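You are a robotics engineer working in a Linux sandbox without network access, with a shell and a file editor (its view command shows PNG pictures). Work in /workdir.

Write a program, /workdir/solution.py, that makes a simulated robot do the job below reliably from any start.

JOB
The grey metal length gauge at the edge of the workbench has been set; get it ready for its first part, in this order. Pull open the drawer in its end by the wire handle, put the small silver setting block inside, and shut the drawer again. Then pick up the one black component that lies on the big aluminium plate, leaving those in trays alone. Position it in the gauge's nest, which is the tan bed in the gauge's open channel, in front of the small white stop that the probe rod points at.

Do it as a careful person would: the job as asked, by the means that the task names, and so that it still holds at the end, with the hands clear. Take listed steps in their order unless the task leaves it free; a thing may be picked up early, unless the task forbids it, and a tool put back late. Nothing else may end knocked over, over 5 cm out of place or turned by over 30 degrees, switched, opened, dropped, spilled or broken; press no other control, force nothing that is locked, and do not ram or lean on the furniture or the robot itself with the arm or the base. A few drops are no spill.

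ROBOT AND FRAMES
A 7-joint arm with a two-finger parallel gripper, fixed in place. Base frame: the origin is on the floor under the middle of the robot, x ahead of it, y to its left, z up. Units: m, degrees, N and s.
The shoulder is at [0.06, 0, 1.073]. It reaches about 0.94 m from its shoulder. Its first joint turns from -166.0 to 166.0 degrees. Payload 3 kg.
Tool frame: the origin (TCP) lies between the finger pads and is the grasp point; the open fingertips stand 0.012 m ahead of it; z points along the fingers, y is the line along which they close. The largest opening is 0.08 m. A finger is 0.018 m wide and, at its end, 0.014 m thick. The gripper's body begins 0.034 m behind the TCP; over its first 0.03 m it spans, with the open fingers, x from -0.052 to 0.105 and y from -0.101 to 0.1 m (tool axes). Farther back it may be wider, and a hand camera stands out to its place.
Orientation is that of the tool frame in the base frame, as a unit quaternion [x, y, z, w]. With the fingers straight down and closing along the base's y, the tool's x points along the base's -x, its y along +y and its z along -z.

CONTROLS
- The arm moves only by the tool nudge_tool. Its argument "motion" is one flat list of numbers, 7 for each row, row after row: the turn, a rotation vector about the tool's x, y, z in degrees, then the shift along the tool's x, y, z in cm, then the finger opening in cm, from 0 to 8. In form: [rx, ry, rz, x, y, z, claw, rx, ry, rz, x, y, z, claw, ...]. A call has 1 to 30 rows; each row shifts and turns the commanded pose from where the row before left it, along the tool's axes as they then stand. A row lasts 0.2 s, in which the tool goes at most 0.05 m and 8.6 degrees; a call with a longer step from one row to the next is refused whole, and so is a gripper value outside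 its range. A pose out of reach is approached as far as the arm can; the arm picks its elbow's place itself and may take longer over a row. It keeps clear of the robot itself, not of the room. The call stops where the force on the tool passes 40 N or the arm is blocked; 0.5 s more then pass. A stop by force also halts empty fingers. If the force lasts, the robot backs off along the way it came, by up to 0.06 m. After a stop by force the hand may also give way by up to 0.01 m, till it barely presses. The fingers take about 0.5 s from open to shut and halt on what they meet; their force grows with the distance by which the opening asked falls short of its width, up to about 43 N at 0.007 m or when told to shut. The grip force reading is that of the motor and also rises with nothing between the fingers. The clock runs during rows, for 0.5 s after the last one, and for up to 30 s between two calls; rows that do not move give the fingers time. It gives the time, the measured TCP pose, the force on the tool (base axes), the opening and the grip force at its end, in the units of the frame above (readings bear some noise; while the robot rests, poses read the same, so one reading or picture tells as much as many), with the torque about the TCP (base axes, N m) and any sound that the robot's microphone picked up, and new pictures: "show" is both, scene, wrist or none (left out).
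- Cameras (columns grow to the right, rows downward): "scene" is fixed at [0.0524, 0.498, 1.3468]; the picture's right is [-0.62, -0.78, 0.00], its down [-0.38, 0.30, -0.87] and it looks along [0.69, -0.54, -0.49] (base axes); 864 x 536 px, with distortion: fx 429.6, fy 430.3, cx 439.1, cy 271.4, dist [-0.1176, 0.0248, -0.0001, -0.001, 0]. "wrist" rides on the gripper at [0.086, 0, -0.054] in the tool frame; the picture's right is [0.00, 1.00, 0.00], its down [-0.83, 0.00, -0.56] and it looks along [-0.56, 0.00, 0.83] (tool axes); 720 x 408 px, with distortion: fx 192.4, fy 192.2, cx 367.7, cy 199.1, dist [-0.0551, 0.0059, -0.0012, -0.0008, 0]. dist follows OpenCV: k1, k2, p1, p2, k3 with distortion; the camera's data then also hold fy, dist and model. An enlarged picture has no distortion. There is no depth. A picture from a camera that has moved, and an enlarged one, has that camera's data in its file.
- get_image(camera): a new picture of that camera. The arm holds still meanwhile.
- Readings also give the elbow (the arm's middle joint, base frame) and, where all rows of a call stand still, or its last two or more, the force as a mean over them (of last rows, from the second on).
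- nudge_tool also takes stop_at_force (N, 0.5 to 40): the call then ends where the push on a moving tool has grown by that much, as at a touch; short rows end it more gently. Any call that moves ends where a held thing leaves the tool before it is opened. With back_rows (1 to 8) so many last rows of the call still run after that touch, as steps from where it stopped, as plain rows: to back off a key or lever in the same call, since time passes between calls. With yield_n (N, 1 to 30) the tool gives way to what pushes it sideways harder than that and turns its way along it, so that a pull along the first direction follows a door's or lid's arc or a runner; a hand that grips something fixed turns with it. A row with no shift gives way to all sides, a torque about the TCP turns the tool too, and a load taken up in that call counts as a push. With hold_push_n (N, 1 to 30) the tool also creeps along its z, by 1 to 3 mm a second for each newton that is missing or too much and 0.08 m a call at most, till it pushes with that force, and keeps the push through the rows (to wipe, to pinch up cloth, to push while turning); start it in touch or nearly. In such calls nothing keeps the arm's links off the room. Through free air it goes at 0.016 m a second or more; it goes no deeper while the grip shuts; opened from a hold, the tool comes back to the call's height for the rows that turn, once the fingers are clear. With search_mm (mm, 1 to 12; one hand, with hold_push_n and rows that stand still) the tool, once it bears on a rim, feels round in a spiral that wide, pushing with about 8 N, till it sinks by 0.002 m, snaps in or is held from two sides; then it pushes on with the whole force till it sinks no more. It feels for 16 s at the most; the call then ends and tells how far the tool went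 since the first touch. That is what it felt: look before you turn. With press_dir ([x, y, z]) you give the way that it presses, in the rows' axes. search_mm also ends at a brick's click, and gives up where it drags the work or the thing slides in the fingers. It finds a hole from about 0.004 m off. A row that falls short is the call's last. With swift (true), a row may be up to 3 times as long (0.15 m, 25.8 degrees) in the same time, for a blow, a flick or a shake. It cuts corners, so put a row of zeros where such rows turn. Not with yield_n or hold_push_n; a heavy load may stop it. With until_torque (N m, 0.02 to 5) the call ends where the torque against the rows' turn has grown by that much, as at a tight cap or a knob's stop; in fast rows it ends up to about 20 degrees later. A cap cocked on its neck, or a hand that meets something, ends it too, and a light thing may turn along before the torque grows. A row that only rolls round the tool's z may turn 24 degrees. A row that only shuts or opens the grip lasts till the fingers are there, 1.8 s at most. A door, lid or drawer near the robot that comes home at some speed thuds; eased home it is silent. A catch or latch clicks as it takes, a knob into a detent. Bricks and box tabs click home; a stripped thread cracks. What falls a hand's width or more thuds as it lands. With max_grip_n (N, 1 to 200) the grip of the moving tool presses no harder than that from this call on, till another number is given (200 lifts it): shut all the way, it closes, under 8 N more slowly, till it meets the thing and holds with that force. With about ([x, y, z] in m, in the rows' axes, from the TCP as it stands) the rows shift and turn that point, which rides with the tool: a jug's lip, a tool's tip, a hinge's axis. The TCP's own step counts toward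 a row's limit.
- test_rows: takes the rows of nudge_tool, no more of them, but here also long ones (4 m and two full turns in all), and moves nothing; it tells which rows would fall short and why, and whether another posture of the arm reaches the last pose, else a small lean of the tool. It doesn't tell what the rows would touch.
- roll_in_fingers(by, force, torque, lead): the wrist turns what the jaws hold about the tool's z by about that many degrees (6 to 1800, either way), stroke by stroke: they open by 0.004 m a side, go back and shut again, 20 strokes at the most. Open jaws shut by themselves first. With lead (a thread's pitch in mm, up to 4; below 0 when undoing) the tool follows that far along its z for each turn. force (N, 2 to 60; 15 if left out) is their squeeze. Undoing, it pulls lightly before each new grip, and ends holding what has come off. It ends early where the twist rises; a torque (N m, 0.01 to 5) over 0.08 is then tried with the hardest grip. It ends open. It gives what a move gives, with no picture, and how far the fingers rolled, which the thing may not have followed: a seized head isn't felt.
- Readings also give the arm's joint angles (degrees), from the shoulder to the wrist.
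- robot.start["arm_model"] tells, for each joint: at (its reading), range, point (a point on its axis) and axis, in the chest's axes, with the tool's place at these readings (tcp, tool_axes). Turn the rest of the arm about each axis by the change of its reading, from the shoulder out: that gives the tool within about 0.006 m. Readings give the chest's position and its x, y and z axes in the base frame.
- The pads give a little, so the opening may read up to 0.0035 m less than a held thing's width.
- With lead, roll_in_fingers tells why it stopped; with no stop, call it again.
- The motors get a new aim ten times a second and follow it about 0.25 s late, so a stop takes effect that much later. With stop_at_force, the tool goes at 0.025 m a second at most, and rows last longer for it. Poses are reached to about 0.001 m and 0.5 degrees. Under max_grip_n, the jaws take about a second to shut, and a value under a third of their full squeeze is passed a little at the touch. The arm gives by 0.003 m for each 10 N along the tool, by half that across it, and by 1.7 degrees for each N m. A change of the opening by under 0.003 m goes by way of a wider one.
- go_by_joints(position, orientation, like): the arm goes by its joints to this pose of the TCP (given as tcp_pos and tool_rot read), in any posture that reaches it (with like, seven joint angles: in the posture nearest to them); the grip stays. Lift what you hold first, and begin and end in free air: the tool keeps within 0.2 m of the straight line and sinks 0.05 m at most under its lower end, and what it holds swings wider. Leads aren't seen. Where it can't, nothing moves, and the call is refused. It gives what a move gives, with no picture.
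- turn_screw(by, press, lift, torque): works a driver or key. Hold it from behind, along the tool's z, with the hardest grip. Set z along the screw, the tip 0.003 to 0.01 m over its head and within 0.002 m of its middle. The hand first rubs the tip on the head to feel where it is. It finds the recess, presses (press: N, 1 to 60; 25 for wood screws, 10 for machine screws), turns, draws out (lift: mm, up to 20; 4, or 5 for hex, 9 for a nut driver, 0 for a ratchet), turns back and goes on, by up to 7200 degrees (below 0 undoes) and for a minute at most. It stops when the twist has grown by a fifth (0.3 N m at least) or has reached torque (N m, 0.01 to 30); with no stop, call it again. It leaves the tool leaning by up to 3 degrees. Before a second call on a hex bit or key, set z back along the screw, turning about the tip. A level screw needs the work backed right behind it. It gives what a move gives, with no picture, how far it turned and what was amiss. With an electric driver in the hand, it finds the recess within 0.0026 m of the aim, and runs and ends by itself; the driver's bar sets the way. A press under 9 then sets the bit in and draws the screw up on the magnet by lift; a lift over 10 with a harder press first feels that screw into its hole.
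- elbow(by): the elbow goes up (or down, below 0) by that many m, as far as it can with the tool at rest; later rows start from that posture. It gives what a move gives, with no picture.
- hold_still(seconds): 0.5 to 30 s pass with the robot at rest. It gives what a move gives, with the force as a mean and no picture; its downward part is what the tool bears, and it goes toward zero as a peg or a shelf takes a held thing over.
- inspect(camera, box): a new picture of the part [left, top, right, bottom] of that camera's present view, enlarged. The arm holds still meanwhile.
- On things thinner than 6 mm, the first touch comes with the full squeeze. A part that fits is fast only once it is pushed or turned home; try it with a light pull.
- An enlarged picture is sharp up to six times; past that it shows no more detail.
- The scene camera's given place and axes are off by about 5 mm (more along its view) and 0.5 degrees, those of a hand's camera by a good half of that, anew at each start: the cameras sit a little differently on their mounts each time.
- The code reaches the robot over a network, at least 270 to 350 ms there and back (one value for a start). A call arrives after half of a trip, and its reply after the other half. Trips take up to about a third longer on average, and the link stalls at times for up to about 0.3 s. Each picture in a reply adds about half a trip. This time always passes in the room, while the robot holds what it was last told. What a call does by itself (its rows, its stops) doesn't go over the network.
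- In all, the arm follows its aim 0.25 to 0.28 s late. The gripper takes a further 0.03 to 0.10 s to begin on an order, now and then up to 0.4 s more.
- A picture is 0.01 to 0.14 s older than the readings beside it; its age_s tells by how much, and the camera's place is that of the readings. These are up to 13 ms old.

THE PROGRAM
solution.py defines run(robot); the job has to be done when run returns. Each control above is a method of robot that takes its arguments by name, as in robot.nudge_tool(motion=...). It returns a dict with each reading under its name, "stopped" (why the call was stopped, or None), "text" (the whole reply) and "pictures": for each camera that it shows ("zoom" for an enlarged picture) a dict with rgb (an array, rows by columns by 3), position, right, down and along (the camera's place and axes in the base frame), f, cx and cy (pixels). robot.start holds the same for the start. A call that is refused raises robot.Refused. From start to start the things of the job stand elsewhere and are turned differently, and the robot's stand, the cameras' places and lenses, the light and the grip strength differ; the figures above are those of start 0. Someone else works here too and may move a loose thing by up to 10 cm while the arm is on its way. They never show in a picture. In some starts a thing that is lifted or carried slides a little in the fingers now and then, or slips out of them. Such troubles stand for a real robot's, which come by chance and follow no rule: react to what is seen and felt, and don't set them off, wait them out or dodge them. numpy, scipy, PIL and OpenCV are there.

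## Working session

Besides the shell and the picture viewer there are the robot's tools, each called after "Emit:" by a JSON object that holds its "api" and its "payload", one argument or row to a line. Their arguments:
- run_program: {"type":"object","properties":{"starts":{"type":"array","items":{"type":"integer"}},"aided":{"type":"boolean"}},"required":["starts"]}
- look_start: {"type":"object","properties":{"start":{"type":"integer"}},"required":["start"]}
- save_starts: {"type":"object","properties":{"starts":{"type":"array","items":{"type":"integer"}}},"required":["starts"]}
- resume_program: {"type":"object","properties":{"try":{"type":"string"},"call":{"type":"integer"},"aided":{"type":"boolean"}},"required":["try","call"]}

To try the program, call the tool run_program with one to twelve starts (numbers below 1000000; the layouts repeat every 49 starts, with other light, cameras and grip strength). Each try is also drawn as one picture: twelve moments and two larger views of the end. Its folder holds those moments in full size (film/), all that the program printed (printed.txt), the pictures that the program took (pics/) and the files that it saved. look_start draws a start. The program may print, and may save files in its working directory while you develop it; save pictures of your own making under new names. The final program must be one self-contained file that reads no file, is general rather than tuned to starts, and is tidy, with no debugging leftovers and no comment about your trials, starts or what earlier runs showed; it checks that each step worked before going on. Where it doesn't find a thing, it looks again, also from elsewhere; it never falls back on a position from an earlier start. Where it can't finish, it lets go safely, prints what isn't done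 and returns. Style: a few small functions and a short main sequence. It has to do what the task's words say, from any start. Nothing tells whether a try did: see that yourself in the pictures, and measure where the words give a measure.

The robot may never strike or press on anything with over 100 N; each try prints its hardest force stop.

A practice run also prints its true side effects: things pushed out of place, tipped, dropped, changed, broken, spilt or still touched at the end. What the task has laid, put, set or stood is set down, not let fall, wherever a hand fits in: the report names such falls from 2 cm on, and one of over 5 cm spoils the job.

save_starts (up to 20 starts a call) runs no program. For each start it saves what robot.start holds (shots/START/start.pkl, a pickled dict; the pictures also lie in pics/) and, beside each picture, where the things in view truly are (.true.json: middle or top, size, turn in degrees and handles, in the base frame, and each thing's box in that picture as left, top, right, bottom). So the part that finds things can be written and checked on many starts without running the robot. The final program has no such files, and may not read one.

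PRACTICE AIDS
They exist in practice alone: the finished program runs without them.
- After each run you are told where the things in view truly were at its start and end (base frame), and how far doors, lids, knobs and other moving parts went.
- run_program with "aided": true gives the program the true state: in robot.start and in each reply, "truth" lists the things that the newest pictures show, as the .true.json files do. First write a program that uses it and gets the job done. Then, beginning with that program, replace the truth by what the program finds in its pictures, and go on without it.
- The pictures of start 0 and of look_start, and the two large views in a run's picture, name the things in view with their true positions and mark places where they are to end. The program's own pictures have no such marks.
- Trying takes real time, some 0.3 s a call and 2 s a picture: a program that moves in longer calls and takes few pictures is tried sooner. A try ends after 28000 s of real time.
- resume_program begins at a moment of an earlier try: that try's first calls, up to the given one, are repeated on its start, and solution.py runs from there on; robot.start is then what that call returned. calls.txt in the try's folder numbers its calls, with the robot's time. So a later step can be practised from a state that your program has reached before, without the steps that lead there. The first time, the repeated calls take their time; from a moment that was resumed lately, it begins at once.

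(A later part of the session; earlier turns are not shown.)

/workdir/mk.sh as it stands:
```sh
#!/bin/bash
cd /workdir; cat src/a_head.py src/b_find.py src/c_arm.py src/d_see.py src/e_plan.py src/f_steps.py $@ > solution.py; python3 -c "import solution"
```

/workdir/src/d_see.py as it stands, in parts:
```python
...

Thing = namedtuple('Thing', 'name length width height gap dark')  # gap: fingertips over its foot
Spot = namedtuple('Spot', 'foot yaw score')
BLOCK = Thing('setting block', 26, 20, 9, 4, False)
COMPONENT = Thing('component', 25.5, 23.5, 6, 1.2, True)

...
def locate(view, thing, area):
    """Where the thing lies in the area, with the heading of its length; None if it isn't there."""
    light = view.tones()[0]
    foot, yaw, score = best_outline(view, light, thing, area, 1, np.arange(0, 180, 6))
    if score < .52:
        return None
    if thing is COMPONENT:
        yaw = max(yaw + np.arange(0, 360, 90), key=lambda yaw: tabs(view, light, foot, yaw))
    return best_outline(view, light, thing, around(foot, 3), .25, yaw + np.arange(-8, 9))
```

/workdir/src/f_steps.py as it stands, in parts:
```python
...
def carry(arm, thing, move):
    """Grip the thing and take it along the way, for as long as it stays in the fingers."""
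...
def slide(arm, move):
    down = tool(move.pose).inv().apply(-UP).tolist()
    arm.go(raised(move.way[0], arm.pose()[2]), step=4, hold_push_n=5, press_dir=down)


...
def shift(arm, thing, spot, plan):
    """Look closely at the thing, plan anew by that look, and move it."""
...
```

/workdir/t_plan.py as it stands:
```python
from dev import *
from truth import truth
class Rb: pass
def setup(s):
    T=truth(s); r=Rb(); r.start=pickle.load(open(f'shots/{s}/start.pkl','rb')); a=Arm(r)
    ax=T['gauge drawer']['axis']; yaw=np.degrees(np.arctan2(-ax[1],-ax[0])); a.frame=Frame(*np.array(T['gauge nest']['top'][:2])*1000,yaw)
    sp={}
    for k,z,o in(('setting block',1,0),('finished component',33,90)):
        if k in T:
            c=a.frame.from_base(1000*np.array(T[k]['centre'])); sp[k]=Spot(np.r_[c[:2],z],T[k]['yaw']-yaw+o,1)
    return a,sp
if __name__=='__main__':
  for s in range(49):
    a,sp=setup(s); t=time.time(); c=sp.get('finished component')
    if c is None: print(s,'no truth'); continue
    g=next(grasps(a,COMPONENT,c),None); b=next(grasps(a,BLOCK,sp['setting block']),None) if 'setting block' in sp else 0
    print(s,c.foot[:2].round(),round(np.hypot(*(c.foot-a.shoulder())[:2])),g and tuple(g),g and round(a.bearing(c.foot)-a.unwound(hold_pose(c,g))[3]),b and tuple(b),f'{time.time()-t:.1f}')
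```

```bash
cd /workdir && cat src/f_steps.py src/dbg.py sm.py
```

```text
HANDLE = np.array([-303.7, 25, -12, -65, -26.8, 46])  # from aslant, so that a finger fits behind the wire
PUSH = moved(HANDLE, [25.7, 0, 18.7])  # the wide-open hand's lower finger lies against the wire
PULL = 130


def over_cover(heading):
    return np.array([-180, 25, CLEAR, heading, 0, 0])


def find_gauge(arm):
    """Spot the gauge, confirm it from above, then survey it and the camera's mount from three sides."""
    score, frame = max((spot_gauge(pic) for pic in arm.robot.start['pictures'].values()), key=lambda s: s[0])
    for bearing in (0, 0, -45, 45, 90, -90):
        if score > .5:
            arm.frame = frame
            arm.go(raised(over_cover(-45), 230))
        else:
            arm.frame = Frame(yaw=bearing)
            arm.go([450, 0, 350, 0, 0, 0])
        above = score > .5
        score, frame = spot_gauge(arm.look().pic)
        if above and score > .68:
            arm.frame, pics = frame, []
            arm.reply = arm.robot.elbow(by=.2)
            for heading in (90, 0, -90):
                arm.travel(over_cover(heading))
                pics.append(arm.look(COVER).pic)
            arm.frame, arm.mount, agreeing = survey(pics, frame)
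            if agreeing >= 10:
                return
    raise NotDone('the gauge was not found')


def hop(arm, pose, claw):
    """Go to a pose by way of the clear height, turning nearer in if the straight way is out of reach."""
    arm.rise()
    here, there = arm.pose(), raised(pose, CLEAR)
    if not way_fits(arm, [here, there], claw, 0):
        arm.travel(arm.drawn_in(here), arm.drawn_in(there))
    arm.travel(*([there, pose] if pose[2] < CLEAR else [pose]), claw=claw)


def open_drawer(arm):
    """Grip the wire handle and pull; returns how far the drawer came out."""
    off, aside = np.array([-10.3, 0, 12.3]), np.array([35, 0, 35])
    hop(arm, moved(HANDLE, off + aside), claw=13)
    for miss in (0, 0, 1.5, -1.5, 3, -3):
        grip = moved(HANDLE, [miss, 0, 0])
        arm.travel(moved(grip, off))
        arm.touch(grip, 6)
        if arm.pose()[2] - grip[2] < 4:
            arm.fingers(0)
            if arm.width() > 4:
                break
            arm.fingers(13)
    else:
        arm.travel(moved(HANDLE, off), moved(HANDLE, off + aside))
        raise NotDone('the handle could not be gripped')
    shut = arm.pose()
    arm.go(moved(shut, [-PULL, 0, 0]), step=12, yield_n=4)
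    out = shut[0] - arm.pose()[0]
    arm.fingers(12)
    arm.go(moved(arm.pose(), off))
    arm.travel(moved(arm.pose(), aside), raised(HANDLE, CLEAR))
    if out < PULL - 25:
        raise NotDone(f'the drawer came out by {out:.0f} mm only')
    return out


def shut_drawer(arm, out):
    """Ease the drawer home with one finger on its handle."""
    hop(arm, moved(PUSH, [0, 0, 45]), claw=70)
    arm.travel(*(moved(PUSH, [x - out, 0, z]) for x, z in ((10, 42), (-15, 16), (-15, 0))))
    arm.go(moved(PUSH, [-20, 0, 0]), step=10, stop_at_force=15)
    home = arm.touch(moved(PUSH, [8, 0, 0]), 6) and arm.pose()[0] > PUSH[0] - 4
    arm.go(moved(arm.pose(), [-15, 0, 0]))
    if not home:
        raise NotDone('the drawer did not go home')


def search(arm, thing, lookouts):
    """Look over one area after another till the thing is seen."""
    for area, pose in lookouts:
        hop(arm, np.array(pose, float), claw=80)
        spot = locate(arm.look(area), thing, area)
        if spot:
            return spot
    raise NotDone(f'the {thing.name} was not found')


def come_down(arm, move):
    """Lower the fingertips till they touch; tells whether that was at the height planned."""
    _, near, above, pose = way_in(move.pose)
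    if np.abs(arm.unwound(near) - arm.pose()).max() > 12:
        hop(arm, near, move.claw)
    arm.travel(above, claw=move.claw)
    arm.touch(moved(pose, (-5 if move.claw else -2) * UP))
    return arm.pose()[2] - pose[2] < 4.5


def carry(arm, thing, move):
    """Grip the thing and take it along the way, for as long as it stays in the fingers."""
    arm.go(moved(arm.pose(), thing.gap * UP))
    arm.fingers(0, force=25)
    for pose in move.way:
        if arm.width() < 14 or not arm.go(pose, step=25):
            break


def slide(arm, move):
    down = tool(move.pose).inv().apply(-UP).tolist()
    arm.go(raised(move.way[0], arm.pose()[2]), step=4, hold_push_n=5, press_dir=down)


def let_go(arm):
    """Lower whatever is held till it stands, release it, and withdraw."""
    if arm.claw == 0 and arm.width() > 2:
        arm.touch(moved(arm.pose(), -90 * UP))
        arm.fingers(max(arm.width(), 24) + 6)
    if arm.pose()[2] < 80:
        for pose in way_in(arm.pose())[2:0:-1]:
            arm.go(pose)
    arm.rise()


def shift(arm, thing, spot, plan):
    """Look closely at the thing, plan anew by that look, and move it."""
    move = plan(spot)
    hop(arm, way_in(move.pose)[1], move.claw)
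    area = around(spot.foot, 12)
    spot = locate(arm.look(area), thing, area)
    if spot:
        move = plan(spot)
        if come_down(arm, move):
            carry(arm, thing, move) if move.claw else slide(arm, move)
    let_go(arm)


def stow_block(arm, out):
    tray = np.array([-210 - out, 25, -54])
    inside = [(around(tray, 52), [tray[0] + 40, 25, 100, 0, 0, 0])]
    cover = [(COVER, over_cover(heading)) for heading in (0, 60, -60)]
    spot = search(arm, BLOCK, cover)
    for _ in range(6):
        shift(arm, BLOCK, spot, lambda spot: plan_block(arm, spot, tray))
        spot = search(arm, BLOCK, inside + cover)
        if spot.foot[2] == tray[2]:
            return
    raise NotDone('the setting block did not stay in the fingers')


def nest_component(arm):
    plate = [(PLATE, [-20, -110, CLEAR, -50, 20, 0]), (PLATE, [10, -210, CLEAR, -30, 25, 0])]
    nest = [(CHANNEL, [-20, 0, 90, 0, 15, 0])]
    spot = search(arm, COMPONENT, plate * 2)
    for _ in range(9):
        shift(arm, COMPONENT, spot, lambda spot: plan_component(arm, spot))
        spot = search(arm, COMPONENT, (nest + plate if arm.pose()[1] > -40 else plate + nest) * 2)
        if abs(spot.foot[0]) < 10 and abs(spot.foot[1]) < 3.8 and abs((spot.yaw + 90) % 180 - 90) < 12:
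            return
    raise NotDone('the component did not come to lie in the nest')


def run(robot):
    arm = Arm(robot)
    left = ['open the drawer', 'put the block in', 'shut the drawer', 'put the component in the nest']
    try:
        find_gauge(arm)
        out = open_drawer(arm)
        left.pop(0)
        stow_block(arm, out)
        left.pop(0)
        shut_drawer(arm, out)
        left.pop(0)
        nest_component(arm)
    except (NotDone, robot.Refused) as trouble:
        print(f'Not done: {"; ".join(left)}. Reason: {trouble}.')
    let_go(arm)

import pickle, traceback
_run = run
class Spy:
    def __init__(s, robot):
        s._r = robot; s.start = robot.start; s.Refused = robot.Refused; s.n = 0; s.k = 0; s.arm = None; s.T = {}; s.comps = []
        s.note(robot.start)
    def note(s, r):
        t = r.get('truth')
        if t:
            for x in (t if isinstance(t, list) else t['things']):
                if x['name'] not in ('finished component', 'setting block', 'gauge nest', 'gauge drawer'): continue
                if x['name'] == 'finished component':
                    s.comps.append(x); continue
                s.T[x['name']] = x
            if 'gauge nest' in s.T and 'gauge drawer' in s.T:
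                ax = s.T['gauge drawer']['axis']; F = Frame(*np.array(s.T['gauge nest']['top'][:2]) * 1000, np.degrees(np.arctan2(-ax[1], -ax[0])))
                for x in s.comps:
                    c = F.from_base(1000 * np.array(x['centre']))
                    if c[2] > 25 or (c[1] > -60 and c[0] > -290) or (c[2] > 10 and c[0] > -45): s.T[x['name']] = x
                s.comps = []
    def __getattr__(s, name):
        f = getattr(s._r, name)
        def call(**kw):
            r = f(**kw); s.n += 1; s.note(r); a = s.arm
            if r.get('pictures'):
                s.k += 1
                pic = list(r['pictures'].values())[0]
                d = dict(pic={k: v for k, v in pic.items() if k != 'rgb'}, png=cv2.imencode('.png', pic['rgb'])[1], truth=dict(s.T), frame=(*a.frame.origin[:2], a.frame.yaw), mount=a.mount, reply={k: v for k, v in a.reply.items() if k not in ('pictures', 'truth')}, stack=[x.name for x in traceback.extract_stack()[-5:-1]])
                pickle.dump(d, open(f'p{s.k:02d}.pkl', 'wb'))
                log(f'  [{s.n}] pic {s.k}', d['stack'][-2])
            elif 'tcp_pos' in r and VERBOSE:
                p = a.frame.from_base(1000 * np.array(r['tcp_pos'])); e = (a.frame.R.inv() * Rot.from_quat(r['tool_rot']) * turn('y', 180)).as_euler('ZYX', degrees=True) * [1, -1, 1]
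                log(f'  [{s.n}] {name[:5]} t{r["t"]:.0f}', p.round(1), e.round(1), 'F', np.round(r['contact_force'], 1), f'w{r["gripper_width"]*1000:.1f}/{r["finger_force"]:.0f}', np.round(r['joint angles']).astype(int), r['stopped'] or '', r.get('sound', ''))
            return r
        return call
VERBOSE = True
def log(*a):
    with open('log.txt', 'a') as f: print(*a, file=f)
_init = Arm.__init__
def _init2(self, robot):
    _init(self, robot); robot.arm = self
Arm.__init__ = _init2
def run(robot):
    np.set_printoptions(suppress=True, linewidth=200)
    _run(Spy(robot))
_locate = locate
def locate(view, thing, area):
    s = _locate(view, thing, area)
    log('  locate', thing.name, np.round(area), s and (s.foot.round(1), int(s.yaw), round(float(s.score), 2)))
    return s
_pc = plan_component
def plan_component(arm, spot):
    r = _pc(arm, spot); log('  plan', arm.unwound(r.pose)[3:].round(), round(r.claw), '->', np.round(r.way[-1]), 'z', round(r.way[0][2])); return r
_bo = best_outline
def best_outline(view, light, thing, area, step, yaws):
    s = _bo(view, light, thing, area, step, yaws)
    if step == 1: log(f'  coarse {s.score:.2f}', s.foot)
    return s
_go = Arm.go
def _go2(self, pose, *a, **k):
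    r = _go(self, pose, *a, **k)
    if r: log('     miss', (self.pose() - self.unwound(np.array(pose, float)))[:3].round(1))
    return r
Arm.go = _go2
import sys,glob,re,numpy as np
M=[]
for n in sys.argv[1:]:
  for run in sorted(glob.glob(f'runs/{int(n):03d}_start*')):
    L=open(run+'/log.txt').read().splitlines(); o=[]
    for i,l in enumerate(L):
        if 'miss' in l: M.append([float(x) for x in re.findall(r'-?[\d.]+',l)])
        if 'coarse' in l: sc=l.split()[1]
        if 'locate' in l:
            t=l.split(']',1)[1]; w=re.findall(r'-?\d+\.?\d*',t)
            o.append(('B' if 'block' in l else 'C')+(f'({float(w[0]):.0f},{float(w[1]):.0f},{w[3]})' if w else '-')+sc[1:])
        if 'plan' in l and 'take' in ''.join(L[max(i-3,0):i]): o.append('g'+','.join(re.findall(r'-?\d+',l)[:4]))
        if 'stopped' in l and 'changed by as much' not in l: o.append('!!'+re.match(r'\s*(\[\d+\])',l)[1]+l[l.index('stopped'):][:90])
    print(run[5:],' '.join(o),open(run+'/printed.txt').read().strip())
M=np.array(M); print('miss std',M.std(0).round(2),'99%',np.percentile(abs(M),99,0).round(1))
```

```bash
cd /workdir && python3 - <<'E'
import re
p='src/d_see.py'; s=open(p).read()
s=s.replace("""Thing = namedtuple('Thing', 'name length width height gap dark')  # gap: fingertips over its foot
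""","""# gap: how far over its foot the fingertips hold it; sure: the outline's score from which it counts as seen
Thing = namedtuple('Thing', 'name length width height gap dark sure')
""")
s=s.replace("26, 20, 9, 4, False)","26, 20, 9, 4, False, .58)").replace("25.5, 23.5, 6, 1.2, True)","25.5, 23.5, 6, 1.2, True, .53)").replace("if score < .52:","if score < thing.sure:")
open(p,'w').write(s)
p='src/f_steps.py'; s=open(p).read()
s=s.replace("""            carry(arm, thing, move) if move.claw else slide(arm, move)
""","""            if move.claw:
                carry(arm, thing, move)
            else:
                slide(arm, move)
""").replace("def shift(arm","def relocate(arm").replace("        shift(arm,","        relocate(arm,")
open(p,'w').write(s)
E
sed -i "s/'take' in/'relocate' in/" sm.py; ./mk.sh src/dbg.py; cat lg.py
```

```text
import sys,glob,re
run=glob.glob(f'runs/{int(sys.argv[1]):03d}_start{sys.argv[2]}')[0]
a,b=(int(sys.argv[3]),int(sys.argv[4])) if len(sys.argv)>3 else (0,999)
n=0
for l in open(run+'/log.txt'):
    m=re.match(r'\s*\[(\d+)\]',l)
    if m: n=int(m[1])
    if a<=n<=b and 'miss' not in l:
        l=re.sub(r'the force on the tool changed.*','TOUCH',l); l=re.sub(r'\s+',' ',l).replace('nudge ','').replace('[ ','[').replace(' ]',']')
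        print(l[:230])
```

Emit:
{"api": "run_program", "payload": {
  "starts": [1031,1032,1033,1035,1052,1057]
}}

```text
start 1031: the program ran to its end; ended at 171 s after 90 calls; force stops 0; side effects: none; picture: runs/023_start1031/film.png
truly, at the start (base frame, m): gauge drawer middle [0.59, 0.263, 0.79], slid to 0.0 (shut 0.0, open 0.15); setting block middle [0.518, 0.246, 0.837], turned -60.0 degrees; finished component middle [0.87, 0.269, 0.868], turned -130.0 degrees; gauge nest top [0.746, 0.385, 0.832], turned 45.0 degrees; steel rod middle [0.676, 0.343, 0.836], turned 45.0 degrees; finished component middle [0.693, 0.205, 0.824], turned 45.0 degrees; finished component middle [0.693, 0.204, 0.807], turned 45.0 degrees; finished component middle [0.7, 0.151, 0.824], turned 44.0 degrees; finished component middle [0.724, 0.174, 0.824], turned 46.0 degrees; finished component middle [0.716, 0.228, 0.807], turned 46.0 degrees; finished component middle [0.747, 0.197, 0.824], turned 44.0 degrees; thin air tube middle [0.67, 0.464, 0.821]; finished component middle [0.731, 0.12, 0.824], turned 46.0 degrees; finished component middle [0.771, 0.221, 0.824], turned 45.0 degrees; finished component middle [0.754, 0.144, 0.824], turned 43.0 degrees
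truly, at the end (base frame, m): gauge drawer middle [0.59, 0.263, 0.79], slid to -0.0 (shut 0.0, open 0.15); finished component middle [0.746, 0.384, 0.835], turned 136.0 degrees; gauge nest top [0.746, 0.385, 0.832], turned 45.0 degrees; steel rod middle [0.676, 0.343, 0.836], turned 45.0 degrees; gauge probe middle [0.803, 0.443, 0.836], slid to -0.0 (shut 0.0, open 0.036); thin air tube middle [0.67, 0.464, 0.821]; long nylon shim middle [0.877, 0.513, 0.902], turned 45.0 degrees; finished component middle [0.771, 0.221, 0.824], turned 45.0 degrees; finished component middle [0.793, 0.244, 0.807], turned 44.0 degrees; finished component middle [0.716, 0.228, 0.807], turned 46.0 degrees; finished component middle [0.693, 0.205, 0.824], turned 45.0 degrees; finished component middle [0.747, 0.197, 0.824], turned 44.0 degrees; finished component middle [0.824, 0.213, 0.824], turned 46.0 degrees; finished component middle [0.693, 0.204, 0.807], turned 45.0 degrees; finished component middle [0.724, 0.174, 0.824], turned 46.0 degrees; blister tray middle [0.793, 0.153, 0.839], turned 45.0 degrees
truly, parts that move: gauge drawer slides from 0 (shut) to 150 (open) mm: 0 at the start, 0 to 129.1 on the way, -0 at the end; reset button slides from 0 (shut) to 4 (open) mm: -0 at the start, -0 to -0 on the way, -0 at the end; gauge button slides from 0 (shut) to 4 (open) mm: -0 at the start, -0 to -0 on the way, -0 at the end; nip button slides from 0 (shut) to 4 (open) mm: -0 at the start, -0 to -0 on the way, -0 at the end; bench power switch turns from 0 (shut) to 90 (open) degrees: 90 at the start, 90 to 90 on the way, 90 at the end; second far bristle tips slides from 0 (shut) to 28 (open) mm: -0 at the start, -0 to -0 on the way, -0 at the end; gauge probe slides from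 0 (shut) to 36 (open) mm: -0 at the start, -0 to -0 on the way, -0 at the end; second far bristle tuft turns from 0 (shut) to 50 (open) degrees: -0 at the start, -0 to -0 on the way, -0 at the end

start 1032: the program ran to its end; ended at 184 s after 92 calls; force stops 0; side effects: none; picture: runs/023_start1032/film.png
truly, at the start (base frame, m): gauge drawer middle [0.454, -0.381, 0.79], slid to 0.0 (shut 0.0, open 0.15); setting block middle [0.409, -0.361, 0.837], turned 107.0 degrees; finished component middle [0.712, -0.62, 0.868], turned -85.0 degrees; gauge nest top [0.65, -0.405, 0.832], turned 0.0 degrees; reset button middle [0.216, -0.617, 0.837], slid to -0.0 (shut 0.0, open 0.004); finished component middle [0.452, -0.538, 0.824], turned -1.0 degrees; finished component middle [0.485, -0.496, 0.824], turned 0.0 degrees; gauge button middle [0.167, -0.617, 0.837], slid to -0.0 (shut 0.0, open 0.004); finished component middle [0.485, -0.496, 0.807], turned 0.0 degrees; finished component middle [0.485, -0.539, 0.824], turned 1.0 degrees; finished component middle [0.452, -0.581, 0.824], turned 1.0 degrees; nip button middle [0.117, -0.617, 0.837], slid to -0.0 (shut 0.0, open 0.004); steel rod middle [0.571, -0.386, 0.836], turned 0.0 degrees; finished component middle [0.453, -0.624, 0.841], turned -1.0 degrees; finished component middle [0.518, -0.496, 0.807], turned 1.0 degrees; finished component middle [0.518, -0.539, 0.824], turned -1.0 degrees
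truly, at the end (base frame, m): gauge drawer middle [0.454, -0.381, 0.79], slid to -0.0 (shut 0.0, open 0.15); finished component middle [0.65, -0.406, 0.835], turned -90.0 degrees; gauge nest top [0.65, -0.405, 0.832], turned 0.0 degrees; steel rod middle [0.571, -0.386, 0.836], turned 0.0 degrees; gauge probe middle [0.731, -0.405, 0.836], slid to -0.0 (shut 0.0, open 0.036); thin air tube middle [0.652, -0.296, 0.821]; long nylon shim middle [0.833, -0.408, 0.902], turned 0.0 degrees; finished component middle [0.551, -0.539, 0.824], turned 0.0 degrees; finished component middle [0.584, -0.538, 0.807], turned -1.0 degrees; finished component middle [0.518, -0.496, 0.807], turned 1.0 degrees; finished component middle [0.485, -0.496, 0.824], turned 0.0 degrees; finished component middle [0.518, -0.539, 0.824], turned -1.0 degrees; finished component middle [0.584, -0.582, 0.824], turned 1.0 degrees; finished component middle [0.485, -0.539, 0.824], turned 1.0 degrees; blister tray middle [0.518, -0.602, 0.839], turned 0.0 degrees; finished component middle [0.452, -0.538, 0.824], turned -1.0 degrees
truly, parts that move: gauge drawer slides from 0 (shut) to 150 (open) mm: 0 at the start, 0 to 129.6 on the way, -0 at the end; reset button slides from 0 (shut) to 4 (open) mm: -0 at the start, -0 to -0 on the way, -0 at the end; gauge button slides from 0 (shut) to 4 (open) mm: -0 at the start, -0 to -0 on the way, -0 at the end; nip button slides from 0 (shut) to 4 (open) mm: -0 at the start, -0 to -0 on the way, -0 at the end; bench power switch turns from 0 (shut) to 90 (open) degrees: 90 at the start, 90 to 90 on the way, 90 at the end; gauge probe slides from 0 (shut) to 36 (open) mm: -0 at the start, -0 to -0 on the way, -0 at the end; second far bristle tips slides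 from 0 (shut) to 28 (open) mm: -0 at the start, -0 to -0 on the way, -0 at the end; second far bristle tuft turns from 0 (shut) to 50 (open) degrees: -0 at the start, -0 to -0 on the way, -0 at the end

start 1033: the program ran to its end; ended at 143 s after 72 calls; force stops 0; side effects: none; picture: runs/023_start1033/film.png
truly, at the start (base frame, m): gauge drawer middle [0.263, -0.52, 0.79], slid to 0.0 (shut 0.0, open 0.15); setting block middle [0.332, -0.578, 0.837], turned -123.0 degrees; gauge drawer tray top [0.254, -0.51, 0.778], turned -45.0 degrees; finished component middle [0.231, -0.808, 0.868], turned 113.0 degrees; gauge nest top [0.385, -0.675, 0.832], turned -45.0 degrees; steel rod middle [0.343, -0.606, 0.836], turned -45.0 degrees
truly, at the end (base frame, m): gauge drawer middle [0.263, -0.52, 0.79], slid to 0.0 (shut 0.0, open 0.15); finished component middle [0.385, -0.674, 0.835], turned -134.0 degrees; gauge nest top [0.385, -0.675, 0.832], turned -45.0 degrees; steel rod middle [0.343, -0.606, 0.836], turned -45.0 degrees; gauge probe middle [0.443, -0.733, 0.836], slid to -0.0 (shut 0.0, open 0.036); thin air tube middle [0.464, -0.599, 0.821]; long nylon shim middle [0.513, -0.806, 0.902], turned -45.0 degrees; finished component middle [0.221, -0.7, 0.824], turned -45.0 degrees; finished component middle [0.244, -0.723, 0.807], turned -46.0 degrees; finished component middle [0.228, -0.646, 0.807], turned -44.0 degrees; finished component middle [0.205, -0.623, 0.824], turned -45.0 degrees; finished component middle [0.197, -0.676, 0.824], turned -46.0 degrees; finished component middle [0.213, -0.754, 0.824], turned -44.0 degrees; finished component middle [0.174, -0.653, 0.824], turned -44.0 degrees; blister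 tray middle [0.153, -0.722, 0.839], turned -45.0 degrees; finished component middle [0.151, -0.63, 0.824], turned -46.0 degrees
truly, parts that move: gauge drawer slides from 0 (shut) to 150 (open) mm: 0 at the start, 0 to 131.1 on the way, 0 at the end; reset button slides from 0 (shut) to 4 (open) mm: -0 at the start, -0 to -0 on the way, -0 at the end; gauge button slides from 0 (shut) to 4 (open) mm: -0 at the start, -0 to -0 on the way, -0 at the end; nip button slides from 0 (shut) to 4 (open) mm: -0 at the start, -0 to -0 on the way, -0 at the end; bench power switch turns from 0 (shut) to 90 (open) degrees: 90 at the start, 90 to 90 on the way, 90 at the end; gauge probe slides from 0 (shut) to 36 (open) mm: -0 at the start, -0 to -0 on the way, -0 at the end; second far bristle tips slides from 0 (shut) to 28 (open) mm: -0 at the start, -0 to -0 on the way, -0 at the end; second far bristle tuft turns from 0 (shut) to 50 (open) degrees: -0 at the start, -0 to -0 on the way, -0 at the end

start 1035: the program ran to its end; ended at 137 s after 72 calls; force stops 0; side effects: none; picture: runs/023_start1035/film.png
truly, at the start (base frame, m): gauge drawer middle [0.231, 0.504, 0.79], slid to 0.0 (shut 0.0, open 0.15); setting block middle [0.25, 0.452, 0.837], turned -96.0 degrees; finished component middle [0.464, 0.735, 0.868], turned -14.0 degrees; gauge nest top [0.255, 0.7, 0.832], turned 90.0 degrees; finished component middle [0.345, 0.535, 0.824], turned 90.0 degrees; steel rod middle [0.235, 0.621, 0.836], turned 90.0 degrees; finished component middle [0.388, 0.502, 0.824], turned 89.0 degrees; finished component middle [0.345, 0.535, 0.807], turned 90.0 degrees; finished component middle [0.388, 0.535, 0.824], turned 91.0 degrees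; finished component middle [0.345, 0.568, 0.807], turned 91.0 degrees; finished component middle [0.388, 0.568, 0.824], turned 89.0 degrees; finished component middle [0.431, 0.502, 0.824], turned 91.0 degrees; finished component middle [0.431, 0.535, 0.824], turned 88.0 degrees; finished component middle [0.389, 0.601, 0.824], turned 90.0 degrees; finished component middle [0.474, 0.503, 0.841], turned 89.0 degrees; reset button middle [0.467, 0.266, 0.837], slid to -0.0 (shut 0.0, open 0.004)
truly, at the end (base frame, m): finished component middle [0.253, 0.7, 0.835], turned 1.0 degrees; gauge nest top [0.255, 0.7, 0.832], turned 90.0 degrees; steel rod middle [0.235, 0.621, 0.836], turned 90.0 degrees; gauge probe middle [0.255, 0.781, 0.836], slid to -0.0 (shut 0.0, open 0.036); thin air tube middle [0.145, 0.702, 0.821]; long nylon shim middle [0.257, 0.883, 0.902], turned 90.0 degrees; finished component middle [0.389, 0.601, 0.824], turned 90.0 degrees; finished component middle [0.388, 0.634, 0.807], turned 89.0 degrees; finished component middle [0.345, 0.568, 0.807], turned 91.0 degrees; finished component middle [0.388, 0.568, 0.824], turned 89.0 degrees; finished component middle [0.432, 0.634, 0.824], turned 91.0 degrees; blister tray middle [0.452, 0.569, 0.839], turned 90.0 degrees; blister tray middle [0.453, 0.568, 0.822], turned 90.0 degrees; finished component middle [0.474, 0.634, 0.807], turned 91.0 degrees; blister tray middle [0.453, 0.568, 0.805], turned 90.0 degrees; finished component middle [0.474, 0.601, 0.807], turned 90.0 degrees
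truly, parts that move: gauge drawer slides from 0 (shut) to 150 (open) mm: 0 at the start, 0 to 130.1 on the way, -0 at the end; reset button slides from 0 (shut) to 4 (open) mm: -0 at the start, -0 to -0 on the way, -0 at the end; gauge button slides from 0 (shut) to 4 (open) mm: -0 at the start, -0 to -0 on the way, -0 at the end; nip button slides from 0 (shut) to 4 (open) mm: -0 at the start, -0 to -0 on the way, -0 at the end; bench power switch turns from 0 (shut) to 90 (open) degrees: 90 at the start, 90 to 90 on the way, 90 at the end; gauge probe slides from 0 (shut) to 36 (open) mm: -0 at the start, -0 to -0 on the way, -0 at the end; second far bristle tips slides from 0 (shut) to 28 (open) mm: -0 at the start, -0 to -0 on the way, -0 at the end; far nipper jaw turns from 0 (shut) to 7 (open) degrees: 7 at the start, 7 to 7 on the way, 7 at the end

start 1052: the program ran to its end; ended at 145 s after 72 calls; force stops 0; side effects: none; picture: runs/023_start1052/film.png
truly, at the start (base frame, m): gauge drawer middle [0.131, 0.504, 0.79], slid to 0.0 (shut 0.0, open 0.15); setting block middle [0.164, 0.551, 0.837], turned -170.0 degrees; gauge drawer tray top [0.131, 0.49, 0.778], turned 90.0 degrees; finished component middle [0.366, 0.775, 0.868], turned -73.0 degrees; gauge nest top [0.155, 0.7, 0.832], turned 90.0 degrees; first far bristle tips middle [0.454, 0.55, 0.928], slid to -0.0 (shut 0.0, open 0.028); second left bristle tips middle [0.482, 0.535, 0.928], slid to -0.0 (shut 0.0, open 0.028); finished component middle [0.374, 0.503, 0.841], turned 89.0 degrees; second far bristle tips middle [0.448, 0.581, 0.928], slid to -0.0 (shut 0.0, open 0.028); reset button middle [0.367, 0.266, 0.837], slid to -0.0 (shut 0.0, open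 0.004); finished component middle [0.288, 0.502, 0.824], turned 89.0 degrees; finished component middle [0.331, 0.502, 0.824], turned 91.0 degrees; first far bristle tuft middle [0.454, 0.55, 0.895], turned to -0.0 degrees (shut 0.0, open 50.0); far nipper jaw middle [0.483, 0.582, 0.951], turned to 7.0 degrees (shut 0.0, open 7.0); finished component middle [0.417, 0.503, 0.841], turned 90.0 degrees; near nipper jaw middle [0.493, 0.582, 0.951], turned to 7.0 degrees (shut 0.0, open 7.0)
truly, at the end (base frame, m): finished component middle [0.153, 0.698, 0.835], turned 0.0 degrees; gauge nest top [0.155, 0.7, 0.832], turned 90.0 degrees; steel rod middle [0.135, 0.621, 0.836], turned 90.0 degrees; gauge probe middle [0.155, 0.781, 0.836], slid to -0.0 (shut 0.0, open 0.036); nylon shim middle [0.118, 0.859, 0.902], turned 90.0 degrees; thin air tube middle [0.045, 0.702, 0.821]; nylon shim middle [0.118, 0.869, 0.902], turned 90.0 degrees; long nylon shim middle [0.157, 0.883, 0.902], turned 90.0 degrees; finished component middle [0.289, 0.601, 0.824], turned 90.0 degrees; finished component middle [0.288, 0.634, 0.807], turned 89.0 degrees; finished component middle [0.245, 0.568, 0.807], turned 91.0 degrees; finished component middle [0.288, 0.568, 0.824], turned 89.0 degrees; finished component middle [0.332, 0.634, 0.824], turned 91.0 degrees; blister tray middle [0.352, 0.569, 0.839], turned 90.0 degrees; blister tray middle [0.353, 0.568, 0.822], turned 90.0 degrees; finished component middle [0.374, 0.634, 0.807], turned 91.0 degrees
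truly, parts that move: gauge drawer slides from 0 (shut) to 150 (open) mm: 0 at the start, 0 to 133.1 on the way, -0 at the end; first far bristle tips slides from 0 (shut) to 28 (open) mm: -0 at the start, -0 to -0 on the way, -0 at the end; second left bristle tips slides from 0 (shut) to 28 (open) mm: -0 at the start, -0 to -0 on the way, -0 at the end; second far bristle tips slides from 0 (shut) to 28 (open) mm: -0 at the start, -0 to -0 on the way, -0 at the end; reset button slides from 0 (shut) to 4 (open) mm: -0 at the start, -0 to -0 on the way, -0 at the end; first far bristle tuft turns from 0 (shut) to 50 (open) degrees: -0 at the start, -0 to -0 on the way, -0 at the end; far nipper jaw turns from 0 (shut) to 7 (open) degrees: 7 at the start, 7 to 7 on the way, 7 at the end; near nipper jaw turns from 0 (shut) to 7 (open) degrees: 7 at the start, 7 to 7 on the way, 7 at the end

start 1057: the program ran to its end; ended at 144 s after 72 calls; force stops 0; side effects: none; picture: runs/023_start1057/film.png
truly, at the start (base frame, m): gauge drawer middle [0.131, 0.504, 0.79], slid to 0.0 (shut 0.0, open 0.15); setting block middle [0.164, 0.494, 0.837], turned 61.0 degrees; finished component middle [0.355, 0.785, 0.868], turned -148.0 degrees; gauge nest top [0.155, 0.7, 0.832], turned 90.0 degrees; thin air tube middle [0.046, 0.702, 0.821]; steel rod middle [0.135, 0.621, 0.836], turned 90.0 degrees
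truly, at the end (base frame, m): gauge drawer middle [0.131, 0.504, 0.79], slid to -0.0 (shut 0.0, open 0.15); finished component middle [0.162, 0.698, 0.837], turned 168.0 degrees; gauge nest top [0.155, 0.7, 0.832], turned 90.0 degrees; steel rod middle [0.135, 0.621, 0.836], turned 90.0 degrees; gauge probe middle [0.155, 0.781, 0.836], slid to -0.0 (shut 0.0, open 0.036); nylon shim middle [0.118, 0.859, 0.902], turned 90.0 degrees; thin air tube middle [0.046, 0.702, 0.821]; nylon shim middle [0.118, 0.869, 0.902], turned 90.0 degrees; long nylon shim middle [0.158, 0.883, 0.902], turned 90.0 degrees; finished component middle [0.289, 0.601, 0.824], turned 90.0 degrees; finished component middle [0.288, 0.634, 0.807], turned 89.0 degrees; finished component middle [0.246, 0.568, 0.807], turned 91.0 degrees; finished component middle [0.246, 0.535, 0.824], turned 90.0 degrees; finished component middle [0.289, 0.568, 0.824], turned 89.0 degrees; finished component middle [0.332, 0.634, 0.824], turned 91.0 degrees; finished component middle [0.289, 0.535, 0.824], turned 91.0 degrees
truly, parts that move: gauge drawer slides from 0 (shut) to 150 (open) mm: 0 at the start, 0 to 130.6 on the way, -0 at the end; reset button slides from 0 (shut) to 4 (open) mm: -0 at the start, -0 to -0 on the way, -0 at the end; gauge button slides from 0 (shut) to 4 (open) mm: -0 at the start, -0 to -0 on the way, -0 at the end; nip button slides from 0 (shut) to 4 (open) mm: -0 at the start, -0 to -0 on the way, -0 at the end; bench power switch turns from 0 (shut) to 90 (open) degrees: 90 at the start, 90 to 90 on the way, 90 at the end; second far bristle tips slides from 0 (shut) to 28 (open) mm: -0 at the start, -0 to -0 on the way, -0 at the end; gauge probe slides from 0 (shut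) to 36 (open) mm: -0 at the start, -0 to -0 on the way, -0 at the end; far nipper jaw turns from 0 (shut) to 7 (open) degrees: 7 at the start, 7 to 7 on the way, 7 at the end
Not done: put the component in the nest. Reason: the hand cannot get at the component.
```

```bash
cd /workdir && python3 sm.py 23; python3 lg.py 23 1057 45 99; python3 dev.py 23 1057; cat dev.py
```

```text
 [45] t86 [-421.9 25.5 24.3] [-65. -27.1 46.2] F [0.1 -0.3 -0.6] w69.9/0 [60 -7 -6 172 83 52 -35] 
 [46] t87 [-422.2 25.8 6.5] [-65.1 -26.8 45.9] F [-0.7 -0.4 0.6] w69.9/0 [60 -2 -6 170 86 51 -40] 
 [47] t92 [-298.1 24.2 7.3] [-65.1 -26.8 45.9] F [-1.1 -0.9 -1.2] w70.3/0 [65 9 2 153 93 48 -32] 
 [48] t99 [-275.8 24.1 4.4] [-65.1 -26.7 45.9] F [-0.9 -1.1 -1.] w70.3/1 [69 12 -1 149 94 48 -31] stopped in row 28: TOUCH 
 [49] t100 [-291.3 22.9 6.] [-65.1 -26.7 45.9] F [-0.3 -0.2 0.1] w70.0/0 [68 10 -1 152 93 48 -32] 
 [50] t102 [-293.3 24.4 166.7] [-65.3 -26.8 45.6] F [0.3 0.5 1.] w70.0/0 [65 -19 0 157 72 52 -1] 
 [51] t105 [-17.5 -111.1 167.8] [-50. 20.2 0.1] F [-0.3 -0.7 0.] w80.2/0 [79 25 -5 100 -15 39 45] 
 [52] pic 8 search 
 coarse 0.65 [84. -200. 33.] 
 locate component [-35 145 -298 -72 33] (array([85. , -200.8, 33.]), 48, 0.5) 
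 plan [-42. 15. 0.] 38 -> [-12. -101. 57. 270. 15. 0.] z 57 
 [53] t109 [76.5 -192. 168.7] [-41.8 14.7 -0.] F [0.1 1.1 0.4] w38.0/0 [70 52 1 52 -7 62 25] 
 [54] t110 [74.5 -192.5 97.7] [-42.4 15.2 0.3] F [-0.5 -0.2 -0.1] w38.0/0 [70 55 0 59 -8 52 27] 
 [55] pic 9 relocate 
 coarse 0.98 [85. -199.75 33.] 
 locate component [73. 97. -213. -189. 33.] (array([85. , -199.5, 33.]), 30, 0.76) 
 plan [30. 20. 0.] 36 -> [0. 0. 28. 0. 10. 3.] z 58 
 [56] t113 [74. -190.1 163.1] [-42.4 15.2 0.3] F [0.4 0.8 -0.4] w38.0/0 [70 51 1 56 -7 59 26] 
 [57] t116 [70.2 -208.7 164.9] [30.3 20. -0.1] F [-0.9 0. 0.3] w35.7/0 [54 57 24 48 -4 65 -54] 
 [58] t117 [69.8 -208.1 99.5] [30.1 20.1 -0.1] F [-0.4 -0.3 0.] w35.7/0 [53 60 23 54 -4 57 -55] 
 [59] t118 [85.2 -199.5 60.6] [30. 19.7 0.2] F [-0.1 0. 0.2] w35.7/0 [57 67 22 45 -5 58 -54] 
 [60] t122 [85.9 -199.4 47.6] [29.7 20.1 -0.2] F [0.4 0.2 -0.5] w35.7/0 [56 68 22 46 -5 56 -54] stopped in row 15: TOUCH 
 [61] t123 [85.9 -199.5 48.8] [29.7 20.1 -0.2] F [-0.2 -0.5 -0.6] w35.7/0 [56 68 22 46 -5 56 -54] 
 [62] t125 [85.8 -199.5 49.9] [29.6 20.1 -0.2] F [0.1 0.9 2.7] w22.9/21 [56 68 22 46 -5 56 -54] 
 [63] t126 [85.1 -198.4 56.9] [30.3 19.9 0.1] F [0.3 0. -0.5] w22.9/21 [56 67 22 46 -5 58 -55] 
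 [64] t128 [-12. -98.8 55.] [0.1 20. 0.1] F [1. -0.6 -0.1] w22.9/21 [61 36 14 104 -4 22 -16] 
 [65] t130 [-0.6 -3.7 57.6] [-0.3 10.4 3.] F [-0.3 0.6 -0.8] w0.0/2 [70 36 13 98 -5 37 -7] stopped in row 5: the held thing left the tool; the commanded pose is now the measured one 
 [66] t131 [0.8 -2.5 69.3] [-0.2 10.5 2.9] F [-0.2 0. -0.8] w0.0/22 [70 35 14 98 -5 38 -6] 
 [67] t133 [-10.1 -6.4 111.7] [-0.2 10.2 3.] F [0.2 -0.6 0.2] w0.0/22 [68 30 14 100 -4 42 -7] 
 [68] t134 [-11.9 -5.8 163.4] [-0.2 10.1 2.9] F [0.2 0.1 -0.8] w0.0/22 [67 26 16 98 -3 48 -7] 
 [69] t135 [-20.5 -0.4 163.7] [0. 15. -0.1] F [0.6 0. 0.1] w79.4/0 [68 22 15 106 -5 38 -5] 
 [70] t136 [-18.3 1.6 89.5] [0.2 15.1 -0.] F [-0.4 -0.2 0.3] w79.4/0 [69 29 14 107 -8 30 -3] 
 [71] pic 10 search 
 coarse 0.78 [-2. -7. 0.] 
 locate component [-50 40 -30 35 0] (array([-1., -7., 0.]), 349, 0.63) 
 [72] t144 [-17.4 2.7 166.3] [0.2 15. -0.] F [-0.3 0.1 0.3] w79.4/0 [68 22 16 105 -6 39 -4] 
import pickle,glob,sys,time,os
for f in ('a_head','b_find','c_arm','d_see','e_plan'):
    if os.path.exists(f'src/{f}.py'): exec(open(f'src/{f}.py').read())
np.set_printoptions(suppress=True,linewidth=200,precision=2)
def rec(run,k):
    d=pickle.load(open(f'{run}/p{k:02d}.pkl','rb')); d['pic']['rgb']=cv2.imdecode(d['png'],1); return d
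def rdir(n,s): return f'runs/{int(n):03d}_start{s}'
def sheet(ims,cols=3,sc=.66,out='v/a.png'):
    o=[]
    for name,im in ims:
        c=np.zeros((412,720,3),'u1'); h,w=im.shape[:2]; c[:min(h,412),:min(w,720)]=im[:412,:720,::-1]; cv2.putText(c,str(name),(5,400),0,.8,(0,255,0),2); o.append(cv2.resize(c,None,fx=sc,fy=sc,interpolation=cv2.INTER_AREA))
    while len(o)%cols: o.append(o[0]*0)
    cv2.imwrite(out,np.vstack([np.hstack(o[i:i+cols]) for i in range(0,len(o),cols)]))
if __name__=='__main__':
    run=rdir(sys.argv[1],sys.argv[2]); ks=[int(a) for a in sys.argv[3:]] or range(1,len(glob.glob(run+'/p??.pkl'))+1)
    n=len(ks); sheet([(k,rec(run,k)['pic']['rgb']) for k in ks],2 if n<=4 else 3 if n<=12 else 4,1 if n<=2 else .8 if n<=4 else .66 if n<=12 else .55)Traceback (most recent call last):
  File "/workdir/sm.py", line 11, in <module>
    o.append(('B' if 'block' in l else 'C')+(f'({float(w[0]):.0f},{float(w[1]):.0f},{w[3]})' if w else '-')+sc[1:])
                                                                         ~^^^
IndexError: list index out of range
```

```bash
cd /workdir && grep -h locate runs/023_start1031/log.txt; python3 dev.py 23 1057 8 9 10
```

```text
  locate setting block [-272  -88  -52  102    1] (array([-260.,   63.,    1.]), 75, 0.86)
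  [24] pic 6 relocate
  locate setting block [-272. -248.   51.   75.    1.] (array([-260.2,   63. ,    1. ]), 75, 0.84)
  locate setting block [-391. -287.  -27.   77.  -54.] (array([-336.7,   24.5,  -54. ]), 0, 0.75)
  locate component [ -35  145 -298  -72   33] (array([   4.2, -170.2,   33. ]), 95, 0.7)
  [55] pic 9 relocate
  locate component [  -8.   16. -182. -158.   33.] (array([   4. , -170.2,   33. ]), 95, 0.83)
  locate component [ -35  145 -298  -72   33] (array([-11.2, -99.5,  33. ]), 0, 0.79)
  [73] pic 11 relocate
  locate component [ -23.    1. -112.  -88.   33.] (array([-11.5, -99.2,  33. ]), 360, 0.91)
  locate component [-50  40 -30  35   0] (array([-1. , -1.2,  0. ]), 360, 0.74)
```

View /workdir/v/a.png

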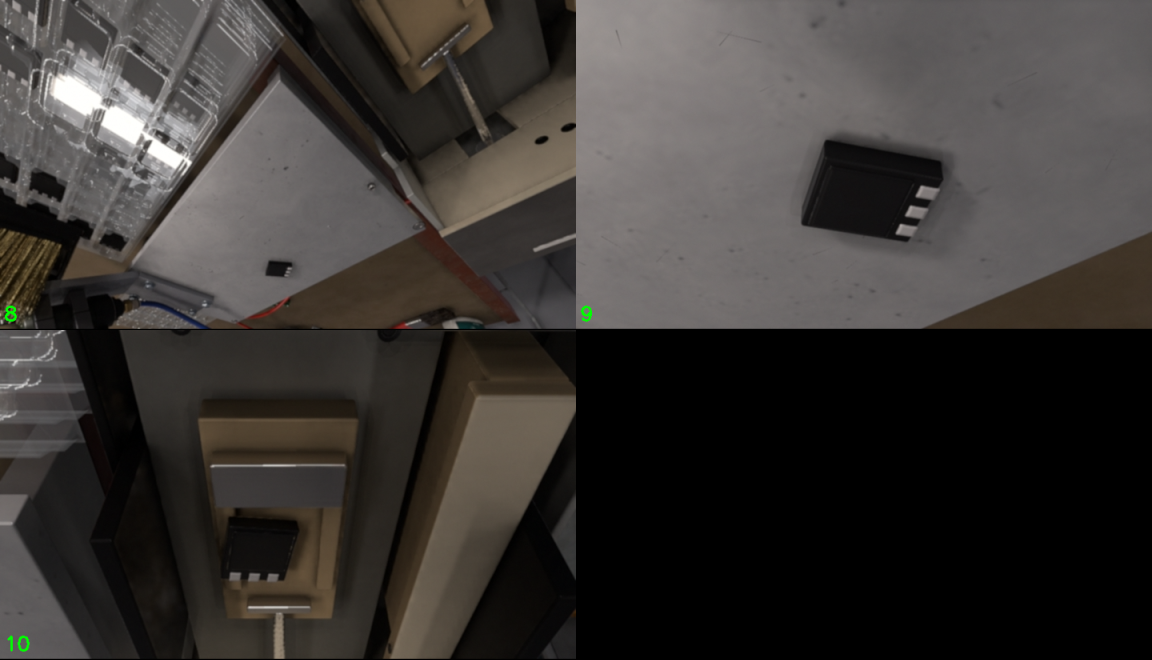

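```bash
cd /workdir && grep -l "left the tool" runs/*/log.txt; for f in $(grep -l "left the tool" runs/*/log.txt); do echo $f; grep -v miss $f | grep -B4 "left the tool" | cut -c1-170; done; cat t_mc.py; cat t_hard.py | head -30
```

```text
runs/021_start1/log.txt
runs/023_start1057/log.txt
runs/021_start1/log.txt
  [27] nudge t56 [-230.8   90.1   13.4] [-58.   0.   0.] F [-0.2  1.   1.1] w32.0/0 [ 40  20  -8 129   6  31  41] stopped in row 16: the force on the tool changed by as m
  [28] nudge t57 [-231.5   89.    17.3] [-58.   0.   0.] F [-0.7  0.2 -0.4] w32.0/0 [ 40  20  -8 129   5  31  41]  
  [29] nudge t59 [-231.5   89.    17.2] [-58.   0.   0.] F [-0.7 -0.1  0. ] w19.0/22 [ 40  20  -8 129   5  31  41]  
  [30] nudge t60 [-230.8   89.3   26.3] [-58.   -0.    0.1] F [-0.5 -0.1 -0.5] w19.0/22 [ 40  19  -8 129   5  32  41]  
  [31] nudge t63 [-339.9   25.2   28.1] [ 0.2  0.3 -0.1] F [ 0.1 -0.3 -0.5] w0.1/29 [ 24   8  -3 146   1  26 -25] stopped in row 8: the held thing left the tool; the comm
runs/023_start1057/log.txt
  [61] nudge t123 [  85.9 -199.5   48.8] [29.7 20.1 -0.2] F [-0.2 -0.5 -0.6] w35.7/0 [ 56  68  22  46  -5  56 -54]  
  [62] nudge t125 [  85.8 -199.5   49.9] [29.6 20.1 -0.2] F [0.1 0.9 2.7] w22.9/21 [ 56  68  22  46  -5  56 -54]  
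  [63] nudge t126 [  85.1 -198.4   56.9] [30.3 19.9  0.1] F [ 0.3  0.  -0.5] w22.9/21 [ 56  67  22  46  -5  58 -55]  
  [64] nudge t128 [-12.  -98.8  55. ] [ 0.1 20.   0.1] F [ 1.  -0.6 -0.1] w22.9/21 [ 61  36  14 104  -4  22 -16]  
  [65] nudge t130 [-0.6 -3.7 57.6] [-0.3 10.4  3. ] F [-0.3  0.6 -0.8] w0.0/2 [70 36 13 98 -5 37 -7] stopped in row 5: the held thing left the tool; the commanded pose is
from t_plan import *
def sim(a,c):
    out=[]
    for k in range(6):
        try: m=plan_component(a,c)
        except NotDone: return out+['NONE']
        e=m.way[-1]
        if m.claw==0: out.append('slide'); c=c._replace(foot=np.r_[(c.foot+(e-m.pose)[:3]*.9)[:2],33]); continue
        if e[1]>-60: return out+['nest']
        q=round((m.pose[3]-c.yaw)/90); out.append('stage'); c=Spot(CORNER+np.r_[rng.uniform(-4,4,2),0],e[3]-90*q+rng.uniform(-3,3),1)
    return out+['LOOP']
rng=np.random.default_rng(int(sys.argv[1])); from collections import Counter; C=Counter()
seen=set()
for s in range(49):
    a,sp=setup(s); key=tuple((a.shoulder()[:2]/10).round())
    c=sp['finished component']; r=sim(a,c); C['true '+' '.join(r)]+=1
    if r[-1]!='nest' or len(r)>3: print('true',s,r,flush=True)
    for i in range(int(sys.argv[2])):
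        while 1:
            p=c.foot+np.r_[rng.uniform(-100,100,2),0]
            if -18<p[0]<135 and -290<p[1]<-88 and np.linalg.norm(p-c.foot)<100: break
        c2=Spot(p,rng.uniform(0,180),1); r=sim(a,c2); C[' '.join(r)]+=1
        if r[-1]!='nest' or len(r)>3: print(s,p[:2].round(),round(c2.yaw),round(np.hypot(*(p-a.shoulder())[:2])),r,flush=True)
print(C)
from t_plan import *
def margins(arm,pose,claw,level):
    R, shoulder = tool(pose), arm.shoulder()
    lj = np.radians(np.arange(-207, 118, 3))
    wrists = pose[:3] - R.apply(np.c_[-WRIST_ASIDE * np.cos(lj), WRIST_ASIDE * np.sin(lj), np.full(len(lj), WRIST_BACK)])
    spans = np.linalg.norm(wrists - shoulder, axis=1); k=spans.argmin()
    fingers = [(x, s * (claw / 2 + y), z) for s in (1, -1) for x in (-9, 0, 9) for y, z in ((0, 12), (7, 12), (14, 12), (15, -6), (21, -15), (26, -24))]
    if spans[k]>725: return 719.4-spans[k],-99,0
    body = np.r_[pose[:3] + R.apply(BODY), wrists[k] + grid(-30, 30, -30, 30, -55, 30).reshape(-1, 3)]
    return 719.4-spans[k],min(clearance(body, OBSTACLES),clearance(pose[:3] + R.apply(fingers), OBSTACLES[OBSTACLES[:, 4] > level + 1])),np.degrees(lj[k])
if __name__=='__main__':
  for s in (5,12,15):
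    a,sp=setup(s); c=sp['finished component']; az=a.bearing(c.foot); out=[]
    for h,p,r,sh in product(range(-180,180,5),[*range(-56,-20,2),*range(20,50,2)],(-6,-4,0,4,6),(0,6)):
        if np.cos(np.radians(h-az))*p<10: continue
        g=Grasp(0,h-c.yaw,p,r,sh); pose=moved(hold_pose(c,g),1.0*UP)
        m=margins(a,pose,40,33); out.append((min(m[0],m[1]),h,(h-c.yaw+45)%90-45,p,r,sh,*m))
    out=np.array(out); out=out[np.argsort(-out[:,0])]
    print(s,c.foot,'yaw',round(c.yaw)%180,'az',round(az))
    for sel in (out[:,3]>0, out[:,3]<0, (out[:,3]<0)&(out[:,5]==0)&(out[:,4]==0)): print(out[sel][:4])
```

```bash
cd /workdir && sed -i 's/w=re.findall(r.-?\\d+\\.?\\d\*.,t)/w=re.findall(r"-?\\d+\\.?\\d*",t)/' sm.py && python3 - <<'E'
s=open('/workdir/sm.py').read()
s=s.replace("t=l.split(']',1)[1];","t=l.split(']',1)[1] if not l.strip().startswith('[') else '';").replace("if 'locate' in l:","if l.strip().startswith('locate'):")
open('/workdir/sm.py','w').write(s)
E
python3 sm.py 23; ls runs/023_start1057 runs/023_start1057/film
```

```text
023_start1031 B(-260,63,75).88 B(-260,63,75).83 B(-337,24,0).75 C(4,-170,95).92 C(4,-170,95).97 g5,20,0,38 C(-11,-100,0).91 C(-12,-99,360).98 g-0,5,0,36 C(-1,-1,360).89 
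023_start1032 B(-241,44,107).89 B(-242,44,107).86 B(-338,25,0).77 C(61,-215,180).70 C(63,-215,185).00 g95,-45,-4,38 C(-12,-100,180).88 C(-12,-101,180).98 g0,0,0,36 C(-0,-0,180).84 
023_start1033 B(-108,31,102).82 B(-107,31,102).92 B(-340,24,90).76 C(-16,-202,67).86 C(-16,-202,70).00 g-110,15,4,36 C(-0,-0,180).85 
023_start1035 B(-248,5,175).85 B(-249,5,175).89 B(-339,25,0).76 C(33,-209,167).72 C(34,-210,166).00 g-14,10,-4,36 C(-0,1,180).90 
023_start1052 B(-150,-9,100).88 B(-150,-9,100).92 B(-339,25,0).71 C(74,-211,107).88 C(74,-211,105).00 g-75,15,0,36 C(-2,2,180).92 
023_start1057 B(-206,-9,151).86 B(-206,-8,151).84 B(-338,26,0).73 C(85,-201,48).65 C(85,-200,30).98 g30,20,0,36 !![65]stopped in row 5: the held thing left the tool; the commanded pose is now the measured one C(-1,-7,349).78 Not done: put the component in the nest. Reason: the hand cannot get at the component.
miss std [0.97 1.02 1.14] 99% [2.5 2.9 3.4]
runs/023_start1057:
calls.txt
film
film.png
log.txt
p01.pkl
p02.pkl
p03.pkl
p04.pkl
p05.pkl
p06.pkl
p07.pkl
p08.pkl
p09.pkl
p10.pkl
pics
printed.txt
solution.py

runs/023_start1057/film:
00_0s.png
01_17s.png
02_29s.png
03_44s.png
04_57s.png
05_68s.png
06_74s.png
07_87s.png
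08_99s.png
09_113s.png
10_130s.png
11_144s.png
```

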